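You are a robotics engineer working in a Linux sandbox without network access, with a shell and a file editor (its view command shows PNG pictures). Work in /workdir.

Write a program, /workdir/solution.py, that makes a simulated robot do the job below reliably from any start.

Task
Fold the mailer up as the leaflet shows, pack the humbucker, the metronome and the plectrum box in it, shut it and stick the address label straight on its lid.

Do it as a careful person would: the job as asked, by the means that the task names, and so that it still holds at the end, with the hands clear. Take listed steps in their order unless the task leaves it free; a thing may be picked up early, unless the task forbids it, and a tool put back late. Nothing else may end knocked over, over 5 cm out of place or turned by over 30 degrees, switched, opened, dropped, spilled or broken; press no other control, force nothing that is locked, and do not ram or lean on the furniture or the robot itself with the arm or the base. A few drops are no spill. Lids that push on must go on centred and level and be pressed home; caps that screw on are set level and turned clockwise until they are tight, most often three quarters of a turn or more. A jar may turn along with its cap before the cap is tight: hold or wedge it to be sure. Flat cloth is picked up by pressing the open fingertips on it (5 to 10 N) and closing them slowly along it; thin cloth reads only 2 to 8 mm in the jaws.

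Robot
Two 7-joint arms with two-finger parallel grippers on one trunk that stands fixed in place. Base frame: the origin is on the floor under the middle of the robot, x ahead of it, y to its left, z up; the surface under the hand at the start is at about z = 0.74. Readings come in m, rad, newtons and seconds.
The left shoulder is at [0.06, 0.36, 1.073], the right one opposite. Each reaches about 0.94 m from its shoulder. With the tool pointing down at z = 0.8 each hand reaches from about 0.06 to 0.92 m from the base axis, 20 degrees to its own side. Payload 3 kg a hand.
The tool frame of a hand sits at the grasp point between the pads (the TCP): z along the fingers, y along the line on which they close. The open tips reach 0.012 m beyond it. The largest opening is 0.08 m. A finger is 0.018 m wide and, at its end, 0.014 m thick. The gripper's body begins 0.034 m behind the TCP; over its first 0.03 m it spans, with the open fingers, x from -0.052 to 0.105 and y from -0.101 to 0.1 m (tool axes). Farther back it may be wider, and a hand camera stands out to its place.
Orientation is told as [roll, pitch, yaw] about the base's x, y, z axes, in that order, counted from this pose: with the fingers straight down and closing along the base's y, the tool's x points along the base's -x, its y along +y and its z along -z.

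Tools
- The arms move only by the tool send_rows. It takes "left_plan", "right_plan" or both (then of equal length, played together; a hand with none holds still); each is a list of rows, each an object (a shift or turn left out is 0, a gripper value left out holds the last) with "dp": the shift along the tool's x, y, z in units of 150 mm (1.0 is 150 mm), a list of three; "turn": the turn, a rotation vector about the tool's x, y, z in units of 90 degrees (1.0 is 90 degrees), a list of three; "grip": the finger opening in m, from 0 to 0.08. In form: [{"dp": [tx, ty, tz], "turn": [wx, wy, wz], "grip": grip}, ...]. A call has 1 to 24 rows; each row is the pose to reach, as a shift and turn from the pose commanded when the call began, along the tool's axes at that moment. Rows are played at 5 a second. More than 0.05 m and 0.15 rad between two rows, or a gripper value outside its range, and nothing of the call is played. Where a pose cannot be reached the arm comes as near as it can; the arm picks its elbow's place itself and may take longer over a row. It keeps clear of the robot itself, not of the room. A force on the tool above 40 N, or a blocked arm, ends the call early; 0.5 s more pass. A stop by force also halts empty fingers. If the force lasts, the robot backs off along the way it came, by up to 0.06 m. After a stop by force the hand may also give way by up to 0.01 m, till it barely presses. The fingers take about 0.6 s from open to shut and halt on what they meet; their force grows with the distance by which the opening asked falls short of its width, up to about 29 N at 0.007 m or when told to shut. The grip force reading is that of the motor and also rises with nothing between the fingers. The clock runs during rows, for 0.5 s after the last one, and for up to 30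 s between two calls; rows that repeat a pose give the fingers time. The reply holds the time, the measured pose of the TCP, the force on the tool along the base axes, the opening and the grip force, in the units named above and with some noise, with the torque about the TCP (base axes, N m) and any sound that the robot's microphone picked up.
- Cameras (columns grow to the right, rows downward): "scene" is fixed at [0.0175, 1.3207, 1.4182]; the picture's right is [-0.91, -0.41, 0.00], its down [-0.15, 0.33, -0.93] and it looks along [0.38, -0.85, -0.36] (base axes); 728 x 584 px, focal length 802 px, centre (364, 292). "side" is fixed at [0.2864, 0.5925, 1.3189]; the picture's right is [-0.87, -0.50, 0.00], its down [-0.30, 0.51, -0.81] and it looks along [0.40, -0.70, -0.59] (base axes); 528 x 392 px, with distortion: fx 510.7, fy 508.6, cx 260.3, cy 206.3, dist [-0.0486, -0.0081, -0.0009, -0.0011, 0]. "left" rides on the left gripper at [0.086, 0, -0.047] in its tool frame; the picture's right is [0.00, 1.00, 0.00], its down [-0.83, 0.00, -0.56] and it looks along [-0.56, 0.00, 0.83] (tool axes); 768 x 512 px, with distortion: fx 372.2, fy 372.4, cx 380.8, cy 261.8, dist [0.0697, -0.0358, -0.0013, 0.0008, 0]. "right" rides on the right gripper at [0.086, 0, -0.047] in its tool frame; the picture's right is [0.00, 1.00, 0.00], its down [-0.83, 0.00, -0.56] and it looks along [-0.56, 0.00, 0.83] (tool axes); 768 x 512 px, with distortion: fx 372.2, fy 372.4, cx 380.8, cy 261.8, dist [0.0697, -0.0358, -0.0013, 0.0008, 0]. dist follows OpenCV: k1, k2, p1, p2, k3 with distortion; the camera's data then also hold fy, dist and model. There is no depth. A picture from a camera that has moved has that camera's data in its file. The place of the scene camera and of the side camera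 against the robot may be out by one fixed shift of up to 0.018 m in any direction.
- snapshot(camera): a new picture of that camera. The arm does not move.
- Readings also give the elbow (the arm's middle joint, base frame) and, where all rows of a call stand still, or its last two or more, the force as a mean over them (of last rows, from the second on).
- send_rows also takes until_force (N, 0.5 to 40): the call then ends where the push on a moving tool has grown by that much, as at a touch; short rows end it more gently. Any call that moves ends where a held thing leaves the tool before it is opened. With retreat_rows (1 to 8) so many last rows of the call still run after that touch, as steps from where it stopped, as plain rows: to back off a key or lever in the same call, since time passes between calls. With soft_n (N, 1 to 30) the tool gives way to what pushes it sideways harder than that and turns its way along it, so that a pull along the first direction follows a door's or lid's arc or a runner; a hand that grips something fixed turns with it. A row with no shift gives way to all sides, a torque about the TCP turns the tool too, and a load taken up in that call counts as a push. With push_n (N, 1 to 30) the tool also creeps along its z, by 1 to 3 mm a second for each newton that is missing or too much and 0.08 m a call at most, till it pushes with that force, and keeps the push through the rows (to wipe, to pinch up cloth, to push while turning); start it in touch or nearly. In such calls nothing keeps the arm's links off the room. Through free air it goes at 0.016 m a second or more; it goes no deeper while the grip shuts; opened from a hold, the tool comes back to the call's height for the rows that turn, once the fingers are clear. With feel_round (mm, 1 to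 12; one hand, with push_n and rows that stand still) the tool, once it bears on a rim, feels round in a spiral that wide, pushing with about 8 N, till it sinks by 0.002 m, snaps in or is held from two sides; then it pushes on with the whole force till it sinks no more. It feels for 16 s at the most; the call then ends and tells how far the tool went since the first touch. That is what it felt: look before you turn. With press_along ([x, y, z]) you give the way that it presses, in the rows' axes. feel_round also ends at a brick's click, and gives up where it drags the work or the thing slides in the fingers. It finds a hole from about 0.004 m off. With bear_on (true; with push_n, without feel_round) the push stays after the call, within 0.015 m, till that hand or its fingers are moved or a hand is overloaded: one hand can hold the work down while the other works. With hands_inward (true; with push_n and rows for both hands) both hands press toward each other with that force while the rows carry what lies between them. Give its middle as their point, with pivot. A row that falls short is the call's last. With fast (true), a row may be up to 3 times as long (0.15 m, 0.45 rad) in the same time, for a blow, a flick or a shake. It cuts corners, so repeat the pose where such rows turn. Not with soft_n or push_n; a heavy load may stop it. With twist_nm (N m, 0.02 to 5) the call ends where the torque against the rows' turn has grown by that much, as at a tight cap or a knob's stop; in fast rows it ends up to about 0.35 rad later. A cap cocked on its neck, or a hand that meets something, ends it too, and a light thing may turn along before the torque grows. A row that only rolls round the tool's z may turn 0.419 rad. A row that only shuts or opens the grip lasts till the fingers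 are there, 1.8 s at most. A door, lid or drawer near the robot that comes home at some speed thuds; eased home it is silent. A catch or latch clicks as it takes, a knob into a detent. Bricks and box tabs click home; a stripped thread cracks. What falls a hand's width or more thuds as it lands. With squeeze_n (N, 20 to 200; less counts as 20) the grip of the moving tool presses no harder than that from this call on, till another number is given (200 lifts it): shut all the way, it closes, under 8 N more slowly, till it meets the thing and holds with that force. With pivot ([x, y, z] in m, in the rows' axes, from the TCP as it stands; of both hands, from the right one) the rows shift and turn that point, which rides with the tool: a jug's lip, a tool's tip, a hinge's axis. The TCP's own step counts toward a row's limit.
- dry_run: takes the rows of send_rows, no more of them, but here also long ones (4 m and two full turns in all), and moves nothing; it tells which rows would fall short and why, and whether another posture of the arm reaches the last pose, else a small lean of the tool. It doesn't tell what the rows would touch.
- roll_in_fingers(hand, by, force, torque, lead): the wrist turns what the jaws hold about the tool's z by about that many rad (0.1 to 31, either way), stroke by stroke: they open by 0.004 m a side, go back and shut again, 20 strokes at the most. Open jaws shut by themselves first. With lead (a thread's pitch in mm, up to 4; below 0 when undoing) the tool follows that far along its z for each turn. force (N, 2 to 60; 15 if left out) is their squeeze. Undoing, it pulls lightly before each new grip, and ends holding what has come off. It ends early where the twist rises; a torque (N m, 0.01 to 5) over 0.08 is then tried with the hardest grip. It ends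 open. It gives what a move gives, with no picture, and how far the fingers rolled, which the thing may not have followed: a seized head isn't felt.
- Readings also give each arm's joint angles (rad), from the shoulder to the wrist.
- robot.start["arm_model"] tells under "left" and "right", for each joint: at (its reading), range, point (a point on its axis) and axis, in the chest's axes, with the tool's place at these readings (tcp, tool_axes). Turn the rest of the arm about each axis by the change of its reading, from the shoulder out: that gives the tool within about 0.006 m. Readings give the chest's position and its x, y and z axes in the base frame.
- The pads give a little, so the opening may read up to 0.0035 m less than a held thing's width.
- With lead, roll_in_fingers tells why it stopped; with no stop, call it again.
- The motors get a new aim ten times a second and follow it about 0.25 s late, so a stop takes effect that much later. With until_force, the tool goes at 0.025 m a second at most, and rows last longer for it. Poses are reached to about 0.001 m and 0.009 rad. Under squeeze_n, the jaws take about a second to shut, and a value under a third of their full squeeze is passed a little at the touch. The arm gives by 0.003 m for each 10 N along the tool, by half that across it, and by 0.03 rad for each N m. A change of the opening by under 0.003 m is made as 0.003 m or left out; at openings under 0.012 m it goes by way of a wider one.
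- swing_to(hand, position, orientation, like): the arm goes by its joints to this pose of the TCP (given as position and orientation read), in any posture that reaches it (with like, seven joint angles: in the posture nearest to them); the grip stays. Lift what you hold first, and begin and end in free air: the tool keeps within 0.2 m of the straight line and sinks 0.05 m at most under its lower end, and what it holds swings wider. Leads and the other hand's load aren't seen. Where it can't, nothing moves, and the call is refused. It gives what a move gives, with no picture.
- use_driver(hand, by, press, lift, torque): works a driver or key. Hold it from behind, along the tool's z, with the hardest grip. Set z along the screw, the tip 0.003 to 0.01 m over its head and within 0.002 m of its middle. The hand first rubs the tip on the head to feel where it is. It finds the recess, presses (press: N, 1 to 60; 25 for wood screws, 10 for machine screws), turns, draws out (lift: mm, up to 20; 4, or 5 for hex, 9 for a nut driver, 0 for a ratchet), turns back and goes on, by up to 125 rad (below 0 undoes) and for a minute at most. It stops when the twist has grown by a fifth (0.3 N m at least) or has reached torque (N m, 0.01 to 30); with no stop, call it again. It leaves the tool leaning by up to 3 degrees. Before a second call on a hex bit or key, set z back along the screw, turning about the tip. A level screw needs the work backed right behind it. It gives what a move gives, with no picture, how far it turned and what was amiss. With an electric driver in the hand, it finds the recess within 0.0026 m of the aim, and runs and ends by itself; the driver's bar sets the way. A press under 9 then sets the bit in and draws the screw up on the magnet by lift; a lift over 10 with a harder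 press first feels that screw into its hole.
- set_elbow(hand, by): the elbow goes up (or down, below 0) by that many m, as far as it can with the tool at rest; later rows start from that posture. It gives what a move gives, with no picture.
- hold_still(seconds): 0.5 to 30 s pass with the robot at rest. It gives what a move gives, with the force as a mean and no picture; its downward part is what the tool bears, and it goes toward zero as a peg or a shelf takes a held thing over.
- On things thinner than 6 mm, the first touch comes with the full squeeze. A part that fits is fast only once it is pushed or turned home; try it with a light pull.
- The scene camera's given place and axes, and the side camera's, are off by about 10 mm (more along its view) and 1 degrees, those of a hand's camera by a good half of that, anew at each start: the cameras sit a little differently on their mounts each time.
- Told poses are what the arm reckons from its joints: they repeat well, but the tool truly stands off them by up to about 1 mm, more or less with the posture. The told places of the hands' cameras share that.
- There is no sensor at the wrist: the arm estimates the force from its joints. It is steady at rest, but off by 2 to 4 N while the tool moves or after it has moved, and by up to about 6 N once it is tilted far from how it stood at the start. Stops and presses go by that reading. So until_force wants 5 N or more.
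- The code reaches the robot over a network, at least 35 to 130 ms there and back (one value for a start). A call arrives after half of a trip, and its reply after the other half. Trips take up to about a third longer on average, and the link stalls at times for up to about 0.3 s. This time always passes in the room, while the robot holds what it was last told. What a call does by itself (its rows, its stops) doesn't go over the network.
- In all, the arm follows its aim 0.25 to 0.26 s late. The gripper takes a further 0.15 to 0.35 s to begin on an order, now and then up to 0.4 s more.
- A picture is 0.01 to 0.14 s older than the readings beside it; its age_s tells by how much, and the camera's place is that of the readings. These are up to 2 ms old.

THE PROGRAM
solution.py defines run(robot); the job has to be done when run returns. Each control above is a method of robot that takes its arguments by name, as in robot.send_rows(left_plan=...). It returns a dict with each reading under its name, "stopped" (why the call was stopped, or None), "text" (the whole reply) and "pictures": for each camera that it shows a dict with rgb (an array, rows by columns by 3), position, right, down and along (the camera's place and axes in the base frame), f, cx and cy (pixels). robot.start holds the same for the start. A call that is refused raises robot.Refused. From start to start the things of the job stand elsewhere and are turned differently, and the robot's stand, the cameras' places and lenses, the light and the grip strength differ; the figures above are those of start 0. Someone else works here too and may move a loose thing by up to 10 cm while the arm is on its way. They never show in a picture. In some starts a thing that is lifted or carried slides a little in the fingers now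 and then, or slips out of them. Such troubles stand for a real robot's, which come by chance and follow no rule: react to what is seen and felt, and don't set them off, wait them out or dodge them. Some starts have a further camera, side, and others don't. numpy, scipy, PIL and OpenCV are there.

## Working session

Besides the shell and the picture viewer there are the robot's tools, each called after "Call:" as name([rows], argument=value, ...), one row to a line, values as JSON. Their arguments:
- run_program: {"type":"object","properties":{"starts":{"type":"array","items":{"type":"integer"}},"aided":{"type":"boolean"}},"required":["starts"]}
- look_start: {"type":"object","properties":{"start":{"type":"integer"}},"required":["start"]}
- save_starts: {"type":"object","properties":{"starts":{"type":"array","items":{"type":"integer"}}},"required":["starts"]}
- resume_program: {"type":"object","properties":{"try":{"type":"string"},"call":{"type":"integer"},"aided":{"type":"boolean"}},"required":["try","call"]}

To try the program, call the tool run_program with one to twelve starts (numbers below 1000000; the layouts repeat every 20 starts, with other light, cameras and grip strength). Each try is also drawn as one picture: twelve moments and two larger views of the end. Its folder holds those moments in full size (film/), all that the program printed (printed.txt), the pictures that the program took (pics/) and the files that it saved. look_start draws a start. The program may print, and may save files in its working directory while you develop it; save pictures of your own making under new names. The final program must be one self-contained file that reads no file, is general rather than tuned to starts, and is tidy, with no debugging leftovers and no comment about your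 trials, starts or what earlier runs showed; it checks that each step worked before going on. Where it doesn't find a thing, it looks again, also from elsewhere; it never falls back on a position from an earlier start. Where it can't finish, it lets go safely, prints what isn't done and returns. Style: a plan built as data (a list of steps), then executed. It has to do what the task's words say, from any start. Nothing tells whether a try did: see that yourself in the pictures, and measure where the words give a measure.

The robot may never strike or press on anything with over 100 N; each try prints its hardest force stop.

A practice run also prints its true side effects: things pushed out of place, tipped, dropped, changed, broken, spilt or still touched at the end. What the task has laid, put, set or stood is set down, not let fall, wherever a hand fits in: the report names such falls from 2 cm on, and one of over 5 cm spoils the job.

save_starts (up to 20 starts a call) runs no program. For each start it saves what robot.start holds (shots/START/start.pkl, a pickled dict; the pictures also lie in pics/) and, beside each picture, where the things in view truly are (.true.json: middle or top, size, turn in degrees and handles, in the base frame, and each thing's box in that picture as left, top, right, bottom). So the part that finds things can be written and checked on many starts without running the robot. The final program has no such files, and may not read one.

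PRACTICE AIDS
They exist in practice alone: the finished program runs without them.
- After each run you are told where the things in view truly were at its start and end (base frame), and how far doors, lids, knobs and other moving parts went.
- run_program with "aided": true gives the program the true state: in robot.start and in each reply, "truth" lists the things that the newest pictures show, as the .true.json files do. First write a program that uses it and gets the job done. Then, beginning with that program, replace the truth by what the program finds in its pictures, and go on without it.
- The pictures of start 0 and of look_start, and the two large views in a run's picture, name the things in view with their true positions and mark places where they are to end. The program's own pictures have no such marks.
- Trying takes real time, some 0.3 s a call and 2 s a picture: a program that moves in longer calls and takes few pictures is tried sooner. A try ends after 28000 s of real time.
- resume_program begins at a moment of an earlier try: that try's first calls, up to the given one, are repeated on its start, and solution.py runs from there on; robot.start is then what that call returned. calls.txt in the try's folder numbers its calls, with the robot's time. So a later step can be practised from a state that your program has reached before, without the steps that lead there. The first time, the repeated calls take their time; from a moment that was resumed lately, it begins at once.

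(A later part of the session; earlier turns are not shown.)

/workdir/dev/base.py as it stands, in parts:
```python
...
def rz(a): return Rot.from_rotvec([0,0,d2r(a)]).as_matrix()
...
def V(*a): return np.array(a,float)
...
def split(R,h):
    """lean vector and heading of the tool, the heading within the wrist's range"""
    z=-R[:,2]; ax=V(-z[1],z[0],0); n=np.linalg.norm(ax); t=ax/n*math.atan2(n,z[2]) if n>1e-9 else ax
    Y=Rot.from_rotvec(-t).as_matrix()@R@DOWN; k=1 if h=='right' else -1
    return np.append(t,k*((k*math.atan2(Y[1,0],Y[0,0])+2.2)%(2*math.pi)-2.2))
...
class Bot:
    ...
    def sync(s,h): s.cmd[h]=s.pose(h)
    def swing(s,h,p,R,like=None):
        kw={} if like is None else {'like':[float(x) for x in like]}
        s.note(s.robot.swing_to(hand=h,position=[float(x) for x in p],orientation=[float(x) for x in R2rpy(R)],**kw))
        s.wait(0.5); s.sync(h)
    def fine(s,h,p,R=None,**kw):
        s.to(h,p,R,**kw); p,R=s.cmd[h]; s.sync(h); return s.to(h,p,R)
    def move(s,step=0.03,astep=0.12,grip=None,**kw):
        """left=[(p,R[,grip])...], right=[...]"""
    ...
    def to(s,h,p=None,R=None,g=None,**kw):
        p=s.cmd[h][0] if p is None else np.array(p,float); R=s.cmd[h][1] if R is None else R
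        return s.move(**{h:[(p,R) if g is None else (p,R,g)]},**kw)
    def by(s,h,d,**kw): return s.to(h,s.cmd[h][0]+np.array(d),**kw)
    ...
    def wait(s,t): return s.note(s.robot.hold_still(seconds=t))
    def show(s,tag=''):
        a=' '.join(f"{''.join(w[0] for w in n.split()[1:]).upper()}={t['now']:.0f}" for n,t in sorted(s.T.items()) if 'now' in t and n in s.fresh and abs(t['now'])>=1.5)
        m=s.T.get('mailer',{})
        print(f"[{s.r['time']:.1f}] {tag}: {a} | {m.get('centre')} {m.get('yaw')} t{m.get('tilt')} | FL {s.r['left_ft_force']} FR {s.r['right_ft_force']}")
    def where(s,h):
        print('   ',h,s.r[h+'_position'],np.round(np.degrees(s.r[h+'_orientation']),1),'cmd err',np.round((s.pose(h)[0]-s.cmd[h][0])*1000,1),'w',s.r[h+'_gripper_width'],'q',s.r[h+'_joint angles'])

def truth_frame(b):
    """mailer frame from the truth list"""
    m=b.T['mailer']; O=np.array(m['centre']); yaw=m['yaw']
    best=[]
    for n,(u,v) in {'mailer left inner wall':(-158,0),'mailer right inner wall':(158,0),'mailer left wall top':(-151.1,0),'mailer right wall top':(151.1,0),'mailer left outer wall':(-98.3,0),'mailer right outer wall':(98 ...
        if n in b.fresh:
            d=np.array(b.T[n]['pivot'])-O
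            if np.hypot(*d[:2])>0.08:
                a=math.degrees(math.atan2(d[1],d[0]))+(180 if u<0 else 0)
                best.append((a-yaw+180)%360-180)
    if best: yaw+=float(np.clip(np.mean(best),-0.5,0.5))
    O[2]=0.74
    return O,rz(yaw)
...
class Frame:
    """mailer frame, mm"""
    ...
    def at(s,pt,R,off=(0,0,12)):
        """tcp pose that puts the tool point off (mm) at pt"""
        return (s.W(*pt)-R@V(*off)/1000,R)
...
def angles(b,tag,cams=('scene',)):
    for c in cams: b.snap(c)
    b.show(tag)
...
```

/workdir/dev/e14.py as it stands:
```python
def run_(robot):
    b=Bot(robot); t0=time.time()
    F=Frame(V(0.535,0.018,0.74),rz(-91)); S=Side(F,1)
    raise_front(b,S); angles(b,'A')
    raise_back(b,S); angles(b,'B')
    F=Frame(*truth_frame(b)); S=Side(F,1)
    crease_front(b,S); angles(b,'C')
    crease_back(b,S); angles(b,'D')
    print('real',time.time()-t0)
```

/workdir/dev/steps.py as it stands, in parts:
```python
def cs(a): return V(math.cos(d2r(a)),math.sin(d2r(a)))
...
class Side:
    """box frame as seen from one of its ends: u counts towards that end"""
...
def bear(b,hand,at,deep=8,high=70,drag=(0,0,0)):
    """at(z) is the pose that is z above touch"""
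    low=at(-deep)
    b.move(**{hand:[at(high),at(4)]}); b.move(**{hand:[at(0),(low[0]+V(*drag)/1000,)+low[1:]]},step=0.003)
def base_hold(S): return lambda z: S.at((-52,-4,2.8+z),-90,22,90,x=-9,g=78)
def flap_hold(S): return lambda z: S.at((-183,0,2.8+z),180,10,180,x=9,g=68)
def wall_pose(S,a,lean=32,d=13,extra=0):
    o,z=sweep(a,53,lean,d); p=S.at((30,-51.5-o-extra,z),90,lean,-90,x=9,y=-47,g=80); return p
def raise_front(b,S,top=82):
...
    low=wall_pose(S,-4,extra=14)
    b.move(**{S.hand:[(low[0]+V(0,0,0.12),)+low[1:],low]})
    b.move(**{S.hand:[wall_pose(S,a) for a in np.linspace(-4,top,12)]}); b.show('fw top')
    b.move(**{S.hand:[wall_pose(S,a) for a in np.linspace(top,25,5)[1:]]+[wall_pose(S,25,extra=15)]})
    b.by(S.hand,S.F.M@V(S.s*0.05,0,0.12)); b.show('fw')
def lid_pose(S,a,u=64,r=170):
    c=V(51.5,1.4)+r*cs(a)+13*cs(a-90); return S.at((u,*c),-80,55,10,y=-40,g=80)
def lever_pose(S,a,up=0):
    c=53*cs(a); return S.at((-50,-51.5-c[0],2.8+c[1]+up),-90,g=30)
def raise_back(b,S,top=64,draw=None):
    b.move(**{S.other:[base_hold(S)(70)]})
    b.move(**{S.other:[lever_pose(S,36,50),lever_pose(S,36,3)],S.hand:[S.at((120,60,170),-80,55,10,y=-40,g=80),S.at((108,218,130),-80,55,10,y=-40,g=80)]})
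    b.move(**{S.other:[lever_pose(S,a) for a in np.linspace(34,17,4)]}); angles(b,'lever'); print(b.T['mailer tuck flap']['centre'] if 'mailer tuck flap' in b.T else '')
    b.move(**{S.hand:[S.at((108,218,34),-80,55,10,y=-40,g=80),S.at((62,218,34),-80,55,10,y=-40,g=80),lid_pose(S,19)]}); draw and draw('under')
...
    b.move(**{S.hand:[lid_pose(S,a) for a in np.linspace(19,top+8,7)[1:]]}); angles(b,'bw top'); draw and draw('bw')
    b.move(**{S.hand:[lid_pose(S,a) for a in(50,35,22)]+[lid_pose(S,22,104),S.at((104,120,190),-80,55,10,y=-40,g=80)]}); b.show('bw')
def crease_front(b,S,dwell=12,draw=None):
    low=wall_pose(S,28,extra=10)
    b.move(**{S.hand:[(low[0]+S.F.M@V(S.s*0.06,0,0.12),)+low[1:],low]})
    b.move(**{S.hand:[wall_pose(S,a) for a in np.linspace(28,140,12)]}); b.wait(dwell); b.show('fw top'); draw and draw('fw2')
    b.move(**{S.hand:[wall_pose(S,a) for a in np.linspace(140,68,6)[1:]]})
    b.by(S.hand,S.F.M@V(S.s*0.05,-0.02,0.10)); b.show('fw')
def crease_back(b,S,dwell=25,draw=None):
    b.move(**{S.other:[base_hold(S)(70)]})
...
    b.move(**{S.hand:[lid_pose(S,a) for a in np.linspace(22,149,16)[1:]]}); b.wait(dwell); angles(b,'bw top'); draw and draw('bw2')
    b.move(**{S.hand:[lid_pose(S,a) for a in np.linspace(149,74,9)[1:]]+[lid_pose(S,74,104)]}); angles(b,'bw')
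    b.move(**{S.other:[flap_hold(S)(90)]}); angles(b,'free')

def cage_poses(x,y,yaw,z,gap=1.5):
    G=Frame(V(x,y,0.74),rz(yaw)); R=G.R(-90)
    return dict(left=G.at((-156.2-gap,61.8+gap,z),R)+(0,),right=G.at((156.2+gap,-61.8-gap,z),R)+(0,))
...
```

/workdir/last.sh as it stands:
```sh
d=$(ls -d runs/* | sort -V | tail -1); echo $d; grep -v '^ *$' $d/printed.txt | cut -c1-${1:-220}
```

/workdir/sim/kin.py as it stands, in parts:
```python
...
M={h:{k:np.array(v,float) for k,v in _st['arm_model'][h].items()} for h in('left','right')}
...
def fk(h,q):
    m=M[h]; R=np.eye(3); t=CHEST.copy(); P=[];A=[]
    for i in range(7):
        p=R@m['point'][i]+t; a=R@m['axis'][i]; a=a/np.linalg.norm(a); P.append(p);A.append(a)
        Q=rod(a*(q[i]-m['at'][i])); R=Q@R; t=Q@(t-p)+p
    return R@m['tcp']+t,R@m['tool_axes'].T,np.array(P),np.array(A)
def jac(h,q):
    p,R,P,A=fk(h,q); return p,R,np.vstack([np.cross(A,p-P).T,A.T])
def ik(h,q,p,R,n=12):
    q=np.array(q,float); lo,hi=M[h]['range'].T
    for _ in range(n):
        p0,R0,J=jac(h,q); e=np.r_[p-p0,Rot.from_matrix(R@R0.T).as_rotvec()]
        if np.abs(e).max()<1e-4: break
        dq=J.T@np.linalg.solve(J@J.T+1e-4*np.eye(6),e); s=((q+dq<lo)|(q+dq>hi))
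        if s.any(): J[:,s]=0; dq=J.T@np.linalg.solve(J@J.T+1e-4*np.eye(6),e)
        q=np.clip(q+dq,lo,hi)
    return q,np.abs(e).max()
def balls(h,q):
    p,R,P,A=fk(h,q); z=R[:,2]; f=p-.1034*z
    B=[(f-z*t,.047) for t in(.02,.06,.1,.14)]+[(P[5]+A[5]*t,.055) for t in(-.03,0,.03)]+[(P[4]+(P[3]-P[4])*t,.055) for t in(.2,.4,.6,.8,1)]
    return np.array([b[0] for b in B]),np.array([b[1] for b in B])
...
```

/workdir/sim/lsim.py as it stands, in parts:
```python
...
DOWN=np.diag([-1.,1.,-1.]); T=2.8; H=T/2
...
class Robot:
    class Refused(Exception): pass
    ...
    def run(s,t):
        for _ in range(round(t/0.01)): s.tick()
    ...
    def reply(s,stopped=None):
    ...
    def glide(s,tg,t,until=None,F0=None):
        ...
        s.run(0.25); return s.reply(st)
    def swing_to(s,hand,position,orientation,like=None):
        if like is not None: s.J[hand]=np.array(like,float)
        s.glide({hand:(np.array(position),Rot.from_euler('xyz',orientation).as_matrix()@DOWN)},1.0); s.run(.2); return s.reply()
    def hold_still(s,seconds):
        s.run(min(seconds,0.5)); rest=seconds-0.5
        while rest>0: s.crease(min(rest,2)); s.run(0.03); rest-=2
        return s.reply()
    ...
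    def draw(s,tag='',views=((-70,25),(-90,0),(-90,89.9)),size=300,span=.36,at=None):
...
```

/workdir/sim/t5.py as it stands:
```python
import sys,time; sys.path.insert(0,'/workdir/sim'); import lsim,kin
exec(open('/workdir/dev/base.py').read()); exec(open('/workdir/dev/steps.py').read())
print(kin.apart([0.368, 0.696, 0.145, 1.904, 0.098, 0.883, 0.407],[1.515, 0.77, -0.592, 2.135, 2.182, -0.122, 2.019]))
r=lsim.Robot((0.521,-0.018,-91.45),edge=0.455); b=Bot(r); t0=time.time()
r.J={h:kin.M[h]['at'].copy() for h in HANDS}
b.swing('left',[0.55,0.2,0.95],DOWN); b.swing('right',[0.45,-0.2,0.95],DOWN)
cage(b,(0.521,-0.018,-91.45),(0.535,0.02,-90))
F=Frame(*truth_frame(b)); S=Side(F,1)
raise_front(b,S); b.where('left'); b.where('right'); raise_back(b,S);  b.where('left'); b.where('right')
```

```bash
cd /workdir; python3 - <<'E'
s=open('sim/kin.py').read()
s=s.replace("[(P[5]+A[5]*t,.055) for t in(-.03,0,.03)]","[(P[5]+A[5]*t,.055) for t in(-.075,-.04,0,.01)]+[(P[5]-A[5]*.08+(P[3]-P[4])*t,.04) for t in(.12,.25,.38)]")
open('sim/kin.py','w').write(s)
s=open('dev/base.py').read()
s=s.replace("        if n in b.fresh:\n            d=np.array(b.T[n]['pivot'])","        if n in b.fresh and 'pivot' in b.T[n]:\n            d=np.array(b.T[n]['pivot'])")
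open('dev/base.py','w').write(s)
E
python3 sim/t5.py
```

```text
0.05663929379129119
[10.3] caged:  | [0.5351, 0.0175, 0.7414] -90.6 t0 | FL [0.0, 0.0, 0.0] FR [0.0, 0.0, 0.0]
[13.4] held:  | [0.5351, 0.0175, 0.7414] -90.6 t0 | FL [6.6, -2.7, 22.7] FR [0.0, 0.0, 0.0]
   ?? t=22.8 {'apart': 0.009}
[22.8] fw top: FW=78 RFE=5 | [0.535, 0.0176, 0.7414] -90.5 t0 | FL [4.2, -1.6, 22.8] FR [-6.4, -0.4, 0.1]
   ?? t=24.1 {'apart': 0.01}
[25.3] fw: FW=37 | [0.535, 0.0176, 0.7414] -90.5 t0 | FL [3.7, -1.4, 22.9] FR [0.0, 0.0, 0.0]
    left [0.5261, 0.07, 0.7571] [ 0.  20.7 -0.6] cmd err [ 1.3 -0.6  7.8] w 0.078 q [0.243, 0.726, 0.275, 1.909, -0.014, 0.871, 0.483]
    right [0.4115, -0.1087, 0.8781] [  0.   32.  179.4] cmd err [-0.  -0.5  1.2] w 0.08 q [0.57, 0.028, -0.004, 2.656, -1.655, 0.294, -0.979]
   ?? t=31.2 {'elbow y': -0.526}
   ?? t=33.3 {'elbow y': -0.526}
[34.3] lever: FW=29 | [0.5337, 0.0176, 0.7522] -90.5 t12 | FL [-0.5, 0.0, 1.2] FR [0.0, 0.0, 0.0]
[np.float64(0.7648), np.float64(0.0155), np.float64(0.7965)]
   ?? t=36.0 {'elbow y': -0.473}
[37.2] propped: FW=37 | [0.5339, 0.0176, 0.7516] -90.5 t11 | FL [0.0, 0.0, 0.0] FR [0.1, -0.0, -0.2]
[40.1] held: BW=13 FW=37 L=8 | [0.5349, 0.0177, 0.7415] -90.6 t0 | FL [7.4, -2.6, 22.5] FR [-0.1, 0.1, -1.3]
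   ?? t=41.5 {'elbow y': -0.493}
[41.5] bw top: BW=63 FW=37 L=12 TF=2 | [0.5348, 0.0177, 0.7415] -90.6 t0 | FL [6.6, -2.3, 22.2] FR [1.2, 0.1, -1.0]
   ?? t=44.8 {'elbow y': -0.505}
[44.8] bw: BW=27 FW=37 L=3 | [0.5347, 0.0177, 0.7414] -90.6 t0 | FL [5.4, -2.1, 22.8] FR [0.0, 0.0, 0.0]
    left [0.5267, 0.0698, 0.7571] [ 0.  20.4 -0.6] cmd err [ 1.9 -0.8  7.8] w 0.078 q [0.237, 0.727, 0.281, 1.909, -0.019, 0.871, 0.486]
    right [0.651, -0.0747, 0.9708] [55.  -0.   9.4] cmd err [-0.9  0.1  1.2] w 0.08 q [-0.677, 0.822, 1.105, 1.894, 0.361, 0.751, -0.197]
```

```bash
cd /workdir; python3 - <<'E'
s=open('sim/kin.py').read()
s+='''
def nearest(h,like,p,R):
    like=np.array(like,float); q,e=ik(h,like,p,R,60)
    for _ in range(40):
        J=jac(h,q)[2]; N=np.eye(7)-np.linalg.pinv(J)@J; d=N@(like-q)
        if np.abs(d).max()<1e-3: break
        q,e=ik(h,q+.4*d,p,R)
    return q,e
'''
open('sim/kin.py','w').write(s)
s=open('sim/lsim.py').read()
a=s.index("    def swing_to("); b=s.index("    def hold_still(")
s=s[:a]+'''    def swing_to(s,hand,position,orientation,like=None):
        q0=s.J[hand]; q,e=kin.nearest(hand,q0 if like is None else like,np.array(position),Rot.from_euler('xyz',orientation).as_matrix()@DOWN)
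        if e>1e-3: raise s.Refused('swing')
        for t in np.linspace(0,1,11)[1:]: s.J[hand]=q0+(q-q0)*t; s.glide({hand:kin.fk(hand,s.J[hand])[:2]},.15)
        s.run(.2); return s.reply()
'''+s[b:]
open('sim/lsim.py','w').write(s)
s=open('dev/base.py').read()
s=s.replace("""    def swing(s,h,p,R,like=None):
        kw={} if like is None else {'like':[float(x) for x in like]}
""","""    def swing(s,h,p,R,g=None):
        k=1 if h=='right' else -1; az=math.atan2(k*p[1]+0.36,p[0]-0.06)
        kw={'like':[az+0.25,0.3,-0.25,2.1,0.0,0.9,float(az-k*split(R,h)[3])]}
""")
s=s.replace("        s.wait(0.5); s.sync(h)\n    def fine","        s.wait(0.5); s.sync(h); s.to(h,p,R,g)\n    def fine")
open('dev/base.py','w').write(s)
s=open('dev/steps.py').read()
s=s.replace("""    b.move(**{S.hand:[(low[0]+V(0,0,0.12),)+low[1:],low]})
""","""    b.swing(S.hand,*S.at((130,-100,130),90,g=80))
    b.move(**{S.hand:[(low[0]+V(0,0,0.06),)+low[1:],low]})
""")
s=s.replace("""    b.by(S.hand,S.F.M@V(S.s*0.05,0,0.12)); b.show('fw')""","""    b.move(**{S.hand:[S.at((130,-100,130),90)]}); b.show('fw')""")
s=s.replace("""    b.move(**{S.other:[base_hold(S)(70)]})
    b.move(**{S.other:[lever_pose(S,36,50),lever_pose(S,36,3)],S.hand:[S.at((104,120,190),-80,55,10,y=-40,g=80),""","""    b.move(**{S.other:[base_hold(S)(70)]}); b.swing(S.hand,*S.at((104,120,190),-80,55,10,y=-40,g=80))
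    b.move(**{S.other:[lever_pose(S,36,50),lever_pose(S,36,3)],S.hand:[S.at((108,200,170),-80,55,10,y=-40,g=80),""")
s=s.replace("""    b.move(**{S.hand:[(low[0]+S.F.M@V(S.s*0.06,0,0.12),)+low[1:],low]})
""","""    b.swing(S.hand,*S.at((130,-100,130),90,g=80))
    b.move(**{S.hand:[(low[0]+V(0,0,0.05),)+low[1:],low]})
""")
s=s.replace("""    b.by(S.hand,S.F.M@V(S.s*0.05,-0.02,0.10)); b.show('fw')""","""    b.move(**{S.hand:[wall_pose(S,68,extra=25),S.at((130,-100,130),90)]}); b.show('fw')""")
s=s.replace("""    b.move(**{S.hand:[S.at((104,120,190),-80,55,10,y=-40,g=80),lid_pose(S,22,104),lid_pose(S,22)]})""","""    b.swing(S.hand,*S.at((104,120,190),-80,55,10,y=-40,g=80))
    b.move(**{S.hand:[lid_pose(S,22,104),lid_pose(S,22)]})""")
open('dev/steps.py','w').write(s)
E
cat > sim/t4.py <<'E'
import sys,time; sys.path.insert(0,'/workdir/sim'); import lsim
exec(open('/workdir/dev/base.py').read()); exec(open('/workdir/dev/steps.py').read())
e=float(sys.argv[1])
r=lsim.Robot((e+.08,0.02,-90),edge=e,feeder=(e+.216,-0.273,-91)); F=Frame(V(e+.08,0.02,.74),rz(-90)); b=Bot(r); t0=time.time()
S=Side(F,1)
for f in(raise_front,raise_back,crease_front,crease_back): f(b,S); b.where('right')
E
python3 sim/t4.py 0.26 > /tmp/a.txt & python3 sim/t4.py 0.46 > /tmp/b.txt; wait; cut -c1-170 /tmp/a.txt;  grep -E '!!|\?\?|right|>>' /tmp/b.txt | cut -c1-170
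```

```text
[5.0] held:  | [0.34, 0.02, 0.7414] -90.0 t0 | FL [6.5, -2.6, 22.5] FR [0.0, 0.0, 0.0]
   ?? t=8.9 {'right q6': -0.48}
   ?? t=11.5 {'right q6': -0.48}
    right [0.4401, -0.1105, 0.8833] [   0.    -0.7 -179.8] cmd err [ 0.1 -0.5  1.3] w 0.08 q [0.341, 0.075, 0.236, 2.552, -0.036, 0.517, -2.537]
    right [0.6566, -0.0702, 0.9708] [55.  -0.  10.2] cmd err [-1.1  0.9  1.2] w 0.08 q [0.147, 0.489, 0.115, 1.791, 1.068, 1.11, -0.566]
   ?? t=37.7 {'right q6': -0.5}
   ?? t=40.3 {'right q6': -0.49}
   ?? t=43.7 {'apart': -0.029, 'right q6': -0.54, 'right reach': 0.698, 'right q5': -2.86, 'right q1': -2.86, 'elbow y': -0.804}
    right [0.44, -0.1106, 0.8831] [   0.    -0.6 -179.8] cmd err [-0.  -0.6  1.1] w 0.08 q [-2.862, 1.544, 2.331, 1.995, -1.217, 2.305, 2.077]
   ?? t=51.1 {'elbow y': -0.812}
    right [0.6489, -0.0709, 0.9409] [55.  -0.2 10. ] cmd err [0.3 0.2 0. ] w 0.08 q [0.246, 0.51, 0.006, 1.825, 1.143, 1.109, -0.64]Traceback (most recent call last):
  File "/workdir/sim/t4.py", line 6, in <module>
    for f in(raise_front,raise_back,crease_front,crease_back): f(b,S); b.where('right')
                                                               ~^^^^^
  File "<string>", line 68, in raise_front
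  File "<string>", line 40, in swing
  File "/workdir/sim/lsim.py", line 164, in swing_to
    if e>1e-3: raise s.Refused('swing')
               ^^^^^^^^^^^^^^^^^^^^^^^^
lsim.Robot.Refused: swing
```

```bash
cd /workdir; sed -i 's/        q=np.clip(q+dq,lo,hi)/        q=np.clip(q+dq*min(1,.3\/np.abs(dq).max()),lo,hi)/' sim/kin.py; cat > sim/t6.py <<'E'
import sys,time; sys.path.insert(0,'/workdir/sim'); import kin
exec(open('/workdir/dev/base.py').read()); exec(open('/workdir/dev/steps.py').read())
np.set_printoptions(precision=2)
for e in(.26,.36,.46):
  F=Frame(V(e+.08,0.02,.74),rz(-90)); S=Side(F,1)
  for lean in(32,20):
    for q3 in(-.6,0,.6):
        p,R,_=wall_pose(S,0,lean); az=math.atan2(p[1]+.36,p[0]-.06)
        q,err=kin.nearest('right',[az-q3,.3,q3,2.3,0,.5,az-math.pi],p,R); out=[q]
        for a in np.linspace(0,140,29):
            q,err=kin.ik('right',q,*wall_pose(S,a,lean)[:2]); out.append(q)
        out=np.array(out); print(e,lean,q3,out[0],out[-1],round(err,4),kin.fk('right',q)[2][2].round(2))
E
python3 sim/t6.py
```

```text
0.26 32 -0.6 [ 2.25  0.78 -0.65  2.83  0.43 -0.27 -1.81] [ 2.1   0.69 -0.79  2.82  0.3  -0.28 -1.99] 0.0 [-0.04 -0.19  1.32]
0.26 32 0 [ 2.2   0.77 -0.56  2.8   0.64 -0.29 -2.  ] [ 2.05  0.67 -0.71  2.8   0.51 -0.29 -2.17] 0.0 [-0.03 -0.19  1.32]
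0.26 32 0.6 [ 0.51  0.48  0.58  2.67 -1.91  0.77 -0.26] [ 0.38  0.35  0.52  2.64 -1.89  0.61 -0.47] 0.0 [ 0.16 -0.32  1.37]
0.26 20 -0.6 [ 1.93  0.59 -0.55  2.84  0.22 -0.26 -1.89] [ 1.82  0.47 -0.71  2.8   0.14 -0.17 -2.09] 0.0 [ 0.02 -0.22  1.35]
0.26 20 0 [ 1.87  0.57 -0.44  2.83  0.45 -0.27 -2.09] [ 1.79  0.47 -0.62  2.79  0.39 -0.17 -2.29] 0.0 [ 0.03 -0.22  1.35]
0.26 20 0.6 [ 0.37  0.48  0.58  2.65 -1.85  0.55 -0.44] [ 0.25  0.36  0.53  2.62 -1.7   0.41 -0.75] 0.0 [ 0.17 -0.33  1.37]
0.36 32 -0.6 [ 1.84  0.79 -0.6   2.71  0.38 -0.39 -2.09] [ 1.7   0.7  -0.7   2.65  0.26 -0.32 -2.23] 0.0001 [ 0.03 -0.16  1.32]
0.36 32 0 [ 1.73  0.76 -0.45  2.68  0.64 -0.42 -2.35] [ 1.62  0.67 -0.57  2.62  0.54 -0.34 -2.49] 0.0001 [ 0.05 -0.16  1.32]
0.36 32 0.6 [ 0.19  0.57  0.64  2.55 -2.04  0.75 -0.47] [ 0.09  0.48  0.6   2.47 -1.96  0.61 -0.69] 0.0 [ 0.21 -0.35  1.35]
0.36 20 -0.6 [ 1.57  0.61 -0.5   2.71  0.15 -0.27 -2.13] [ 1.44  0.51 -0.58  2.62  0.08 -0.13 -2.27] 0.0 [ 0.08 -0.21  1.35]
0.36 20 0 [ 1.52  0.6  -0.41  2.7   0.36 -0.27 -2.31] [ 1.43  0.52 -0.53  2.61  0.31 -0.13 -2.46] 0.0001 [ 0.08 -0.21  1.35]
0.36 20 0.6 [ 1.46  0.59 -0.31  2.68  0.59 -0.28 -2.51] [ 1.43  0.52 -0.48  2.59  0.56 -0.12 -2.67] 0.0001 [ 0.08 -0.2   1.35]
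0.46 32 -0.6 [ 1.52  0.81 -0.57  2.54  0.28 -0.38 -2.27] [ 1.38  0.73 -0.62  2.43  0.19 -0.27 -2.37] 0.0001 [ 0.1  -0.15  1.31]
0.46 32 0 [ 1.43  0.78 -0.45  2.52  0.51 -0.4  -2.5 ] [ 1.33  0.72 -0.53  2.42  0.43 -0.27 -2.6 ] 0.0001 [ 0.11 -0.16  1.31]
0.46 32 0.6 [ 1.15  0.75 -0.13  2.44  0.92 -0.51 -2.99] [ 1.18  0.7  -0.3   2.32  0.99 -0.32 -3.17] 0.0 [ 0.14 -0.17  1.31]
0.46 20 -0.6 [ 1.27  0.65 -0.44  2.52  0.1  -0.2  -2.3 ] [ 1.12  0.58 -0.44  2.39  0.05 -0.04 -2.42] 0.0001 [ 0.14 -0.2   1.34]
0.46 20 0 [ 1.25  0.65 -0.41  2.52  0.22 -0.2  -2.41] [ 1.14  0.59 -0.44  2.38  0.17 -0.04 -2.52] 0.0001 [ 0.13 -0.2   1.34]
0.46 20 0.6 [ 1.24  0.64 -0.37  2.51  0.34 -0.2  -2.51] [ 1.16  0.6  -0.44  2.38  0.29 -0.03 -2.62] 0.0001 [ 0.13 -0.2   1.33]
```

```bash
cd /workdir; python3 - <<'E'
s=open('dev/base.py').read()
s=s.replace("[az+0.25,0.3,-0.25,2.1,0.0,0.9,float(az-k*split(R,h)[3])]","[az+0.45,0.4,-0.45,2.3,0.0,0.6,float(az-k*split(R,h)[3])]")
s=s.replace("s.wait(0.5); s.sync(h); s.to(h,p,R,g)","s.wait(0.5); s.sync(h); s.to(h,p,R,g); s.where(h)")
open('dev/base.py','w').write(s)
s=open('dev/steps.py').read()
s=s.replace("def raise_front(","def wall_hover(S): return S.at((75,-110,120),90,32,-90,x=9,y=-47,g=80)\ndef raise_front(")
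s=s.replace("b.swing(S.hand,*S.at((130,-100,130),90,g=80))","b.swing(S.hand,*wall_hover(S))").replace("S.at((130,-100,130),90)","wall_hover(S)")
open('dev/steps.py','w').write(s)
E
python3 sim/t4.py 0.26 > /tmp/a.txt & python3 sim/t4.py 0.46 > /tmp/b.txt; wait; cut -c1-170 /tmp/a.txt;  grep -E '!!|\?\?|right|>>' /tmp/b.txt | cut -c1-170; cat dev/base.py dev/steps.py dev/e14.py > solution.py
```

```text
[5.0] held:  | [0.34, 0.02, 0.7414] -90.0 t0 | FL [6.5, -2.6, 22.5] FR [0.0, 0.0, 0.0]
   ?? t=6.7 {'elbow y': -0.534, 'right q4': 3.01}
   ?? t=7.7 {'right q4': 3.01, 'elbow y': -0.534}
    right [0.2159, -0.1018, 0.8655] [  -0.1   32.  -179.8] cmd err [-0.1  0.2  0.1] w 0.08 q [-0.8, 0.877, 1.793, 3.007, -1.719, 1.285, -0.748]
   ?? t=8.9 {'right q4': 2.94, 'elbow y': -0.492}
   ?? t=11.5 {'apart': 0.002, 'elbow y': -0.428}
[11.5] fw top: FW=77 RFE=5 | [0.34, 0.02, 0.7414] -90.0 t0 | FL [4.8, -1.8, 22.5] FR [-6.4, -0.7, 0.4]
   ?? t=12.8 {'elbow y': -0.424, 'apart': 0.003}
   ?? t=13.8 {'elbow y': -0.518, 'right q4': 3.0}
[13.8] fw: FW=37 | [0.3399, 0.02, 0.7414] -89.9 t0 | FL [4.3, -1.7, 22.5] FR [0.0, 0.0, 0.0]
    right [0.2159, -0.1024, 0.867] [  -0.1   32.  -179.8] cmd err [-0.1 -0.4  1.6] w 0.08 q [-0.853, 0.728, 1.868, 3.003, -1.665, 1.138, -0.731]
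   ?? t=19.8 {'right q4': 2.94, 'elbow y': -0.669}
   ?? t=21.8 {'elbow y': -0.669, 'right q2': 1.69}
[22.9] lever: FW=29 | [0.3386, 0.02, 0.7521] -90.0 t12 | FL [-0.5, 0.0, 1.1] FR [0.0, 0.0, 0.0]
[np.float64(0.5699), np.float64(0.0202), np.float64(0.7955)]
   ?? t=24.5 {'right q2': 1.71, 'elbow y': -0.633}
[25.8] propped: FW=37 | [0.3388, 0.0201, 0.7518] -89.9 t11 | FL [0.0, 0.0, 0.0] FR [0.1, -0.1, -0.2]
[28.7] held: BW=13 FW=37 L=8 | [0.3401, 0.0205, 0.7415] -89.7 t0 | FL [7.4, -2.4, 22.7] FR [0.0, -0.4, -1.3]
   ?? t=30.1 {'right q2': 1.65, 'elbow y': -0.638}
[30.1] bw top: BW=63 FW=37 L=12 | [0.34, 0.0205, 0.7415] -89.7 t0 | FL [6.5, -2.2, 22.7] FR [1.2, -0.1, -1.0]
   ?? t=33.4 {'elbow y': -0.656, 'right q2': 1.64}
[33.4] bw: BW=27 FW=37 L=3 | [0.3399, 0.0205, 0.7414] -89.7 t0 | FL [5.2, -0.3, 21.6] FR [0.0, 0.0, 0.0]
    right [0.4567, -0.0701, 0.971] [55.1  0.  10.2] cmd err [-1.   1.   1.4] w 0.08 q [-1.214, 1.544, 1.472, 2.502, -1.015, 0.679, 0.788]
   ?? t=35.1 {'elbow y': -0.65, 'right q4': 3.01}
   ?? t=36.0 {'right q4': 3.01, 'elbow y': -0.534}
    right [0.2159, -0.1021, 0.8654] [   0.1   32.1 -179.7] cmd err [-0.1 -0.1 -0. ] w 0.08 q [-0.798, 0.875, 1.793, 3.007, -1.717, 1.288, -0.747]
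   ?? t=37.3 {'right q4': 2.94, 'elbow y': -0.499}
   ?? t=39.9 {'apart': 0.003, 'elbow y': -0.439}
[40.6] fw top: BW=27 FW=136 L=3 | [0.3399, 0.0205, 0.7414] -89.6 t0 | FL [3.8, -1.2, 22.5] FR [-4.5, 0.3, 4.8]
   ?? t=41.8 {'elbow y': -0.439, 'apart': 0.005}
   ?? t=43.1 {'elbow y': -0.522, 'right q4': 3.0}
[43.1] fw: BW=27 FW=76 L=3 | [0.3399, 0.0205, 0.7414] -89.6 t0 | FL [3.3, -0.9, 22.5] FR [0.0, 0.0, 0.0]
    right [0.2157, -0.1027, 0.8665] [   0.1   32.1 -179.8] cmd err [-0.3 -0.7  1.1] w 0.08 q [-0.834, 0.766, 1.846, 3.004, -1.677, 1.181, -0.734]
[48.8] held: BW=27 FW=76 L=3 | [0.3399, 0.0205, 0.7415] -89.6 t0 | FL [0.1, -0.7, 21.7] FR [0.0, 0.0, 0.0]
   ?? t=50.5 {'right q4': 2.95, 'elbow y': -0.483}
    right [0.4581, -0.0709, 0.9699] [55.  -0.1  9.7] cmd err [0.4 0.2 0.3] w 0.08 q [0.952, 0.004, -0.567, 2.472, 1.309, 0.979, -0.756]
   ?? t=56.6 {'elbow y': -0.413}
[57.5] bw top: BW=130 FW=76 L=27 TF=2 | [0.3373, 0.0204, 0.7415] -90.4 t0 | FL [-0.5, -0.0, 20.9] FR [0.5, 0.1, 1.2]
   ?? t=59.7 {'elbow y': -0.413}
[59.7] bw: BW=76 FW=76 L=13 | [0.3373, 0.0204, 0.7414] -90.4 t0 | FL [-0.2, -0.0, 21.7] FR [0.0, 0.0, 0.0]
   ?? t=60.8 {'left q4': 2.96}
[60.8] free: BW=76 FW=76 L=13 | [0.3373, 0.0204, 0.7414] -90.4 t0 | FL [0.0, 0.0, 0.0] FR [0.0, 0.0, 0.0]
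    right [0.4489, -0.0708, 0.9411] [55.  -0.1  9.7] cmd err [0.3 0.3 0.2] w 0.08 q [1.0, 0.063, -0.606, 2.491, 1.385, 0.984, -0.842]
    right [0.416, -0.102, 0.8654] [   0.1   32.1 -179.7] cmd err [-0.  0. -0.] w 0.08 q [2.031, 0.436, -1.124, 2.809, 0.389, -0.198, -2.53]
    right [0.416, -0.1026, 0.8669] [   0.1   32.1 -179.7] cmd err [-0.  -0.6  1.5] w 0.08 q [2.027, 0.435, -1.117, 2.808, 0.41, -0.199, -2.548]
   ?? t=19.4 {'elbow y': -0.489}
   ?? t=21.4 {'elbow y': -0.489}
   ?? t=24.1 {'elbow y': -0.447}
   ?? t=29.7 {'elbow y': -0.465}
   ?? t=33.0 {'elbow y': -0.475}
    right [0.6566, -0.0701, 0.9711] [54.9 -0.1 10.2] cmd err [-1.1  1.   1.5] w 0.08 q [-0.569, 0.743, 0.983, 1.847, 0.503, 0.812, -0.285]
   !! t=33.6 {('left:body', 'right:tip1'): np.float64(400.3), ('back wall', 'right:body'): np.float64(83.1), ('left:body', 'right:body'): np.float64(111.1)}
   ?? t=33.6 {'elbow y': -0.423}
   !! t=34.1 {('front wall', 'left:body'): np.float64(7.0), ('left:body', 'right:body'): np.float64(62.9)}
   !! t=34.4 {('front wall', 'left:body'): np.float64(8.5), ('left:body', 'right:body'): np.float64(59.8)}
   >> ['left force passed its limit [ -7.5558 -24.6728  44.0647]']
    right [0.4776, -0.0682, 0.7858] [ 13.2 -14.5  90.5] cmd err [ 61.6  33.8 -79.6] w 0.08 q [1.397, 0.642, -0.727, 2.249, 0.963, 0.65, -1.791]
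```

Call:
resume_program(try="020_start1", call=10, aided=true)

```text
start 1: the program ran to its end; ended at 38 s after 13 calls; force stops 0; side effects: none; picture: runs/024_start1/film.png
truly, at the start (base frame, m): mailer middle [0.521, -0.018, 0.741], turned -91.0 degrees; humbucker middle [0.586, 0.333, 0.75], turned 125.0 degrees; mailer inside top [0.525, -0.018, 0.743], turned -91.0 degrees; metronome middle [0.635, 0.217, 0.749], turned 26.0 degrees; plectrum box middle [0.737, 0.342, 0.749], turned 141.0 degrees; address label middle [0.647, -0.33, 0.816], turned -109.0 degrees; power lead middle [0.575, 0.472, 0.742]; power plug middle [0.687, 0.451, 0.745], turned 90.0 degrees; power plug middle [0.687, 0.493, 0.745], turned 90.0 degrees; patch lead middle [0.573, 0.558, 0.743]; patch plug middle [0.694, 0.537, 0.746], turned 90.0 degrees; mailer right back ear middle [0.594, -0.137, 0.741], turned to 0.0 degrees (shut 90.0, open 0.0); mailer right wall top middle [0.517, -0.172, 0.741], turned to 0.0 degrees (shut 90.0, open 0.0); mailer right inner wall middle [0.516, -0.201, 0.741], turned to 0.0 degrees (shut 90.0, open 0.0); mailer right lid wing middle [0.673, -0.128, 0.741], turned to 0.0 degrees (shut 90.0, open 0.0); patch plug middle [0.694, 0.579, 0.746], turned 90.0 degrees
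truly, at the end (base frame, m): mailer middle [0.536, 0.018, 0.742], turned -90.0 degrees; humbucker middle [0.586, 0.333, 0.75], turned 125.0 degrees; mailer inside top [0.54, 0.018, 0.743], turned -90.0 degrees; metronome middle [0.635, 0.218, 0.749], turned 26.0 degrees; plectrum box middle [0.737, 0.342, 0.749], turned 141.0 degrees; address label middle [0.647, -0.33, 0.816], turned -109.0 degrees; mailer front wall middle [0.463, 0.018, 0.757], turned to 35.4 degrees (shut 90.0, open 0.0); mailer left front ear middle [0.465, 0.135, 0.756], turned to 0.0 degrees (shut 90.0, open 0.0); mailer left outer wall middle [0.537, 0.143, 0.742], turned to 0.0 degrees (shut 90.0, open 0.0); mailer left wall top middle [0.537, 0.172, 0.742], turned to 0.0 degrees (shut 90.0, open 0.0); mailer left inner wall middle [0.537, 0.201, 0.742], turned to 0.0 degrees (shut 90.0, open 0.0); mailer back wall middle [0.614, 0.017, 0.742], turned to 0.0 degrees (shut 90.0, open 0.0); mailer right front ear middle [0.464, -0.099, 0.756], turned to 0.8 degrees (shut 90.0, open 0.0); mailer right outer wall middle [0.535, -0.107, 0.742], turned to 0.0 degrees (shut 90.0, open 0.0); mailer left back ear middle [0.613, 0.134, 0.742], turned to 0.0 degrees (shut 90.0, open 0.0); mailer right wall top middle [0.535, -0.137, 0.742], turned to 0.1 degrees (shut 90.0, open 0.0)
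truly, parts that move: mailer right back ear turns from 90 (shut) to 0 (open) degrees: 0 at the start, 0 to 0 on the way, 0 at the end; mailer right wall top turns from 90 (shut) to 0 (open) degrees: 0 at the start, 0 to 0.1 on the way, 0.1 at the end; mailer right inner wall turns from 90 (shut) to 0 (open) degrees: 0 at the start, 0 to 0 on the way, -0 at the end; mailer right lid wing turns from 90 (shut) to 0 (open) degrees: 0 at the start, 0 to 0 on the way, 0 at the end; mailer right front ear turns from 90 (shut) to 0 (open) degrees: -0 at the start, -0 to 0.8 on the way, 0.8 at the end; mailer left back ear turns from 90 (shut) to 0 (open) degrees: 0 at the start, 0 to 0 on the way, 0 at the end; mailer left wall top turns from 90 (shut) to 0 (open) degrees: 0 at the start, 0 to 0 on the way, 0 at the end; mailer left inner wall turns from 90 (shut) to 0 (open) degrees: 0 at the start, 0 to 0 on the way, 0 at the end
```

```bash
cd /workdir; ./last.sh
```

```text
runs/024_start1
[17.0] held:  | [0.535, 0.018, 0.741] -91.0 t0 | FL [-2.5, 1.0, 17.3] FR [-0.7, 1.1, -0.6]
    right [0.4083, -0.1025, 0.8653] [  0.2  32.3 179.1] cmd err [-0.6 -0.7 -0.1] w 0.0796 q [2.082, 0.45, -1.133, 2.815, 0.471, -0.183, -2.55]
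[28.8] fw top: FW=75 | [0.536, 0.017, 0.741] -90.0 t0 | FL [0.1, 0.0, 16.4] FR [-5.7, -0.8, -0.3]
[31.7] fw: FW=35 | [0.536, 0.017, 0.741] -90.0 t0 | FL [0.2, 0.4, 15.6] FR [0.3, 0.8, 0.1]
[31.7] A: FW=35 | [0.536, 0.017, 0.741] -90.0 t0 | FL [0.2, 0.4, 15.6] FR [0.3, 0.8, 0.1]
   >> ['the right forearm leant on something, up to 44 N', 'hardest press of base, trunk or arm so far: 42 N', 'stopped in row 20 (right hand): the arm was blocked (forearm on something outside); the commanded pose is no
    left [0.4694, 0.0693, 0.8333] [ 0.2  7.1 -1. ] cmd err [18.3 -0.4 -1.7] w 0.0298 q [0.452, 0.332, 0.147, 2.314, 0.03, 0.606, 0.552]
    right [0.5301, -0.0917, 0.9229] [ 11.4 -34.1  62.5] cmd err [-40.5  -0.3 -17.4] w 0.0796 q [-0.852, 0.501, 1.286, 2.459, 0.311, 0.239, -1.119]
[38.4] abort: FW=35 | [0.536, 0.018, 0.742] -90.0 t0 | FL [-1.0, 0.1, -0.2] FR [-0.5, -0.6, 0.0]
```

```bash
cd /workdir; python3 - <<'E'
s=open('dev/base.py').read()
s=s.replace("kw={'like':[az+0.45,0.4,-0.45,2.3,0.0,0.6,float(az-k*split(R,h)[3])]}","q7=float(az-k*split(R,h)[3]); kw={'like':[az+1.1,0.6,-0.8,2.8,0.4,-0.25,q7+0.3] if R[0,2]>0.25 else [az+0.3,0.4,-0.3,2.3,0.0,0.8,q7]}")
open('dev/base.py','w').write(s)
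s=open('dev/steps.py').read()
a=s.index("def wall_hover("); b=s.index("def cage_poses")
s=s[:a]+'''def wall_hover(S): return S.at((50,-118,75),90,28,-90,x=9,y=-47,g=80)
def station(S,cam=0):
    p,R=S.at((190,0,190),cam); p[0]=max(p[0],0.42); return p,R,0.08
def raise_front(b,S,top=84):
    bear(b,S.other,base_hold(S),drag=(-3,1,0)); b.show('held')
    b.move(**{S.hand:[station(S)]}); b.swing(S.hand,*wall_hover(S))
    b.move(**{S.hand:[wall_pose(S,-4,extra=14)]+[wall_pose(S,a) for a in np.linspace(-4,top,10)]}); b.show('fw top')
    b.move(**{S.hand:[wall_pose(S,a) for a in np.linspace(top,25,4)[1:]]+[wall_pose(S,25,extra=15),wall_hover(S)]}); b.show('fw')
    b.swing(S.hand,*station(S,-30))
def lid_at(S,pt): return S.at(pt,-80,55,10,y=-40,g=80)
def lid_pose(S,a,u=64,r=170): return lid_at(S,(u,*(V(51.5,1.4)+r*cs(a)+13*cs(a-90))))
def lever_pose(S,a,up=0):
    c=53*cs(a); return S.at((-50,-51.5-c[0],2.8+c[1]+up),-90,g=30)
def raise_back(b,S,top=64,draw=None):
    b.move(**{S.other:[base_hold(S)(70)]})
    b.move(**{S.other:[lever_pose(S,36,50),lever_pose(S,36,3)],S.hand:[lid_at(S,(108,200,170)),lid_at(S,(108,218,130))]})
    b.move(**{S.other:[lever_pose(S,a) for a in np.linspace(34,17,4)]}); angles(b,'lever')
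    b.move(**{S.hand:[lid_at(S,(108,218,34)),lid_at(S,(62,218,34)),lid_pose(S,19)]}); draw and draw('under')
    b.move(**{S.other:[lever_pose(S,a) for a in(24,30,34)]+[lever_pose(S,36,50)]}); b.show('propped')
    bear(b,S.other,base_hold(S),drag=(-1,0,0)); b.show('held')
    b.move(**{S.hand:[lid_pose(S,a) for a in np.linspace(19,top+8,7)[1:]]}); angles(b,'bw top'); draw and draw('bw')
    b.move(**{S.hand:[lid_pose(S,a) for a in(50,35,22)]+[lid_pose(S,22,104),lid_at(S,(130,180,170)),station(S)]}); b.show('bw')
def crease_front(b,S,dwell=12,draw=None):
    b.swing(S.hand,*wall_hover(S))
    b.move(**{S.hand:[wall_pose(S,22,extra=12)]+[wall_pose(S,a) for a in np.linspace(22,141,12)]}); b.wait(dwell); b.show('fw top'); draw and draw('fw2')
    b.move(**{S.hand:[wall_pose(S,a) for a in np.linspace(141,68,5)[1:]]+[wall_pose(S,68,extra=25),wall_hover(S)]}); b.show('fw')
    b.swing(S.hand,*station(S,-30))
def crease_back(b,S,dwell=25,draw=None):
    b.move(**{S.other:[base_hold(S)(70)]})
    bear(b,S.other,flap_hold(S),8); b.show('held')
    b.move(**{S.hand:[lid_at(S,(120,180,170)),lid_pose(S,22,104),lid_pose(S,22)]})
    b.move(**{S.hand:[lid_pose(S,a) for a in np.linspace(22,152,16)[1:]]}); b.wait(dwell); angles(b,'bw top'); draw and draw('bw2')
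    b.move(**{S.hand:[lid_pose(S,a) for a in np.linspace(152,78,9)[1:]]+[lid_pose(S,78,104)]}); angles(b,'bw')
    b.move(**{S.other:[flap_hold(S)(90)],S.hand:[station(S)]}); angles(b,'free')

'''+s[b:]
s=s.replace("def wall_pose(S,a,lean=32,d=13,extra=0)","def wall_pose(S,a,lean=28,d=14,extra=0)")
open('dev/steps.py','w').write(s)
E
python3 sim/t4.py 0.26 > /tmp/a.txt & python3 sim/t4.py 0.46 > /tmp/b.txt; wait; cut -c1-170 /tmp/a.txt;  grep -E '!!|\?\?|right|>>' /tmp/b.txt | cut -c1-170; cat dev/base.py dev/steps.py dev/e14.py > solution.py
```

```text
[5.0] held:  | [0.34, 0.02, 0.7414] -90.0 t0 | FL [6.5, -2.6, 22.5] FR [0.0, 0.0, 0.0]
   !! t=9.0 {('left:body', 'right:body'): np.float64(543.7)}
   ?? t=9.0 {'right q4': 3.02}
   !! t=9.5 {('left:body', 'right:body'): np.float64(33.7)}
   ?? t=11.1 {'right q4': 2.99, 'right q1': 2.84}
    right [0.209, -0.0754, 0.821] [   1.9   27.  -178.4] cmd err [ 0.6  1.6 -0.4] w 0.08 q [2.842, 0.499, -1.251, 3.005, 0.409, 0.018, -1.942]
   ?? t=14.2 {'right q4': 2.97}
[14.2] fw top: BW=2 FW=49 | [0.357, 0.0231, 0.7436] -83.9 t2 | FL [2.6, 0.7, 5.1] FR [-3.9, -2.0, -1.8]
   ?? t=15.8 {'right q4': 2.96, 'right q1': 2.84}
[15.8] fw: FW=22 | [0.3574, 0.023, 0.7414] -83.8 t0 | FL [0.0, 0.0, 0.0] FR [0.0, 0.0, 0.0]
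   !! t=16.9 {('left:body', 'right:body'): np.float64(121.7)}
   ?? t=16.9 {'right q4': 2.94}
    right [0.421, -0.1696, 0.9431] [-0.1 -0.2 59.7] cmd err [1.  0.4 1.1] w 0.08 q [0.764, -0.214, -0.287, 2.678, -0.098, 0.669, -0.495]
    right [0.421, -0.1696, 0.9431] [-0.1 -0.2 59.7] cmd err [1.  0.4 1.1] w 0.08 q [0.764, -0.214, -0.287, 2.678, -0.098, 0.669, -0.495]
[23.8] lever: FW=21 | [0.3574, 0.0231, 0.7414] -83.8 t0 | FL [-0.3, -0.1, 0.3] FR [0.0, 0.0, 0.0]
[26.7] propped: FW=22 | [0.3574, 0.0231, 0.7414] -83.8 t0 | FL [0.0, 0.0, 0.0] FR [0.0, 0.0, 0.0]
[29.6] held: FW=22 | [0.3574, 0.0231, 0.7414] -83.8 t0 | FL [0.0, 0.0, 0.0] FR [0.0, 0.0, 0.0]
[31.0] bw top: FW=22 | [0.3574, 0.0231, 0.7414] -83.8 t0 | FL [0.0, 0.0, 0.0] FR [0.0, 0.0, 0.0]
[37.3] bw: FW=22 | [0.3574, 0.0231, 0.7414] -83.8 t0 | FL [0.0, 0.0, 0.0] FR [0.0, 0.0, 0.0]
    right [0.4196, -0.1693, 0.9422] [-0.2  0.3 91. ] cmd err [-0.4  0.7  0.2] w 0.08 q [0.807, -0.217, -0.332, 2.678, -0.114, 0.67, -1.006]
   !! t=38.7 {('left:body', 'right:body'): np.float64(42.5)}
   ?? t=38.7 {'right q4': 3.02}
   ?? t=39.6 {'right q4': 3.02}
    right [0.2083, -0.077, 0.8213] [   0.3   28.2 -179.4] cmd err [-0.1  0.  -0.1] w 0.08 q [2.845, 0.513, -1.223, 3.019, 0.438, -0.023, -1.931]
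   ?? t=42.9 {'right q4': 2.98}
[43.6] fw top: FW=22 | [0.3574, 0.0231, 0.7414] -83.8 t0 | FL [0.0, 0.0, 0.0] FR [0.0, 0.0, 0.0]
   ?? t=45.2 {'right q4': 2.96, 'right q1': 2.84}
[45.2] fw: FW=22 | [0.3574, 0.0231, 0.7414] -83.8 t0 | FL [0.0, 0.0, 0.0] FR [0.0, 0.0, 0.0]
   !! t=46.6 {('left:body', 'right:body'): np.float64(222.0)}
   ?? t=46.6 {'right q4': 2.95}
    right [0.4205, -0.1701, 0.9424] [ 0.  -0.1 59.5] cmd err [ 0.5 -0.1  0.4] w 0.08 q [0.741, -0.213, -0.267, 2.677, -0.088, 0.671, -0.49]
    right [0.4205, -0.1701, 0.9424] [ 0.  -0.1 59.5] cmd err [ 0.5 -0.1  0.4] w 0.08 q [0.741, -0.213, -0.267, 2.677, -0.088, 0.671, -0.49]
   ?? t=52.0 {'left q4': 2.95}
[53.3] held: FW=22 | [0.3574, 0.0231, 0.7415] -83.8 t0 | FL [0.6, 0.0, 3.6] FR [0.0, 0.0, 0.0]
[61.3] bw top: FW=22 | [0.3574, 0.0231, 0.7415] -83.8 t0 | FL [0.1, 0.0, 4.0] FR [0.0, 0.0, 0.0]
[63.5] bw: FW=22 | [0.3574, 0.0231, 0.7415] -83.8 t0 | FL [0.0, 0.1, 3.9] FR [0.0, 0.0, 0.0]
   ?? t=66.8 {'left q4': 2.99}
[66.8] free: FW=22 | [0.3574, 0.0231, 0.7414] -83.8 t0 | FL [0.0, 0.0, 0.0] FR [0.0, 0.0, 0.0]
    right [0.4204, -0.1705, 0.9424] [-0.1  0.3 90.1] cmd err [ 0.4 -0.5  0.4] w 0.08 q [0.741, -0.213, -0.267, 2.677, -0.088, 0.671, -1.014]
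    right [0.4083, -0.077, 0.8213] [   0.    28.1 -179.9] cmd err [-0.1  0.  -0.1] w 0.08 q [1.774, 0.491, -0.863, 2.732, 0.241, -0.199, -2.363]
    right [0.5401, -0.1701, 0.9421] [ 0.  -0.  59.8] cmd err [ 0.1 -0.1  0.1] w 0.08 q [0.677, 0.095, -0.301, 2.321, 0.042, 0.731, -0.698]
    right [0.5401, -0.1701, 0.9421] [ 0.  -0.  59.8] cmd err [ 0.1 -0.1  0.1] w 0.08 q [0.677, 0.095, -0.301, 2.321, 0.042, 0.731, -0.698]
    right [0.5395, -0.1704, 0.9421] [-0.1  0.4 90.4] cmd err [-0.5 -0.4  0.1] w 0.08 q [0.643, 0.094, -0.267, 2.321, 0.037, 0.731, -1.218]
    right [0.4083, -0.077, 0.8213] [   0.    28.  -179.9] cmd err [-0.1  0.  -0.1] w 0.08 q [1.774, 0.491, -0.863, 2.732, 0.241, -0.198, -2.363]
    right [0.5401, -0.1701, 0.9421] [ 0.  -0.  59.8] cmd err [ 0.1 -0.1  0.1] w 0.08 q [0.677, 0.095, -0.301, 2.321, 0.042, 0.731, -0.698]
    right [0.5401, -0.1701, 0.9421] [ 0.  -0.  59.8] cmd err [ 0.1 -0.1  0.1] w 0.08 q [0.677, 0.095, -0.301, 2.321, 0.042, 0.731, -0.698]
    right [0.5397, -0.1705, 0.9421] [-0.1  0.4 90.4] cmd err [-0.3 -0.5  0.1] w 0.08 q [0.616, 0.093, -0.239, 2.321, 0.033, 0.731, -1.216]
```

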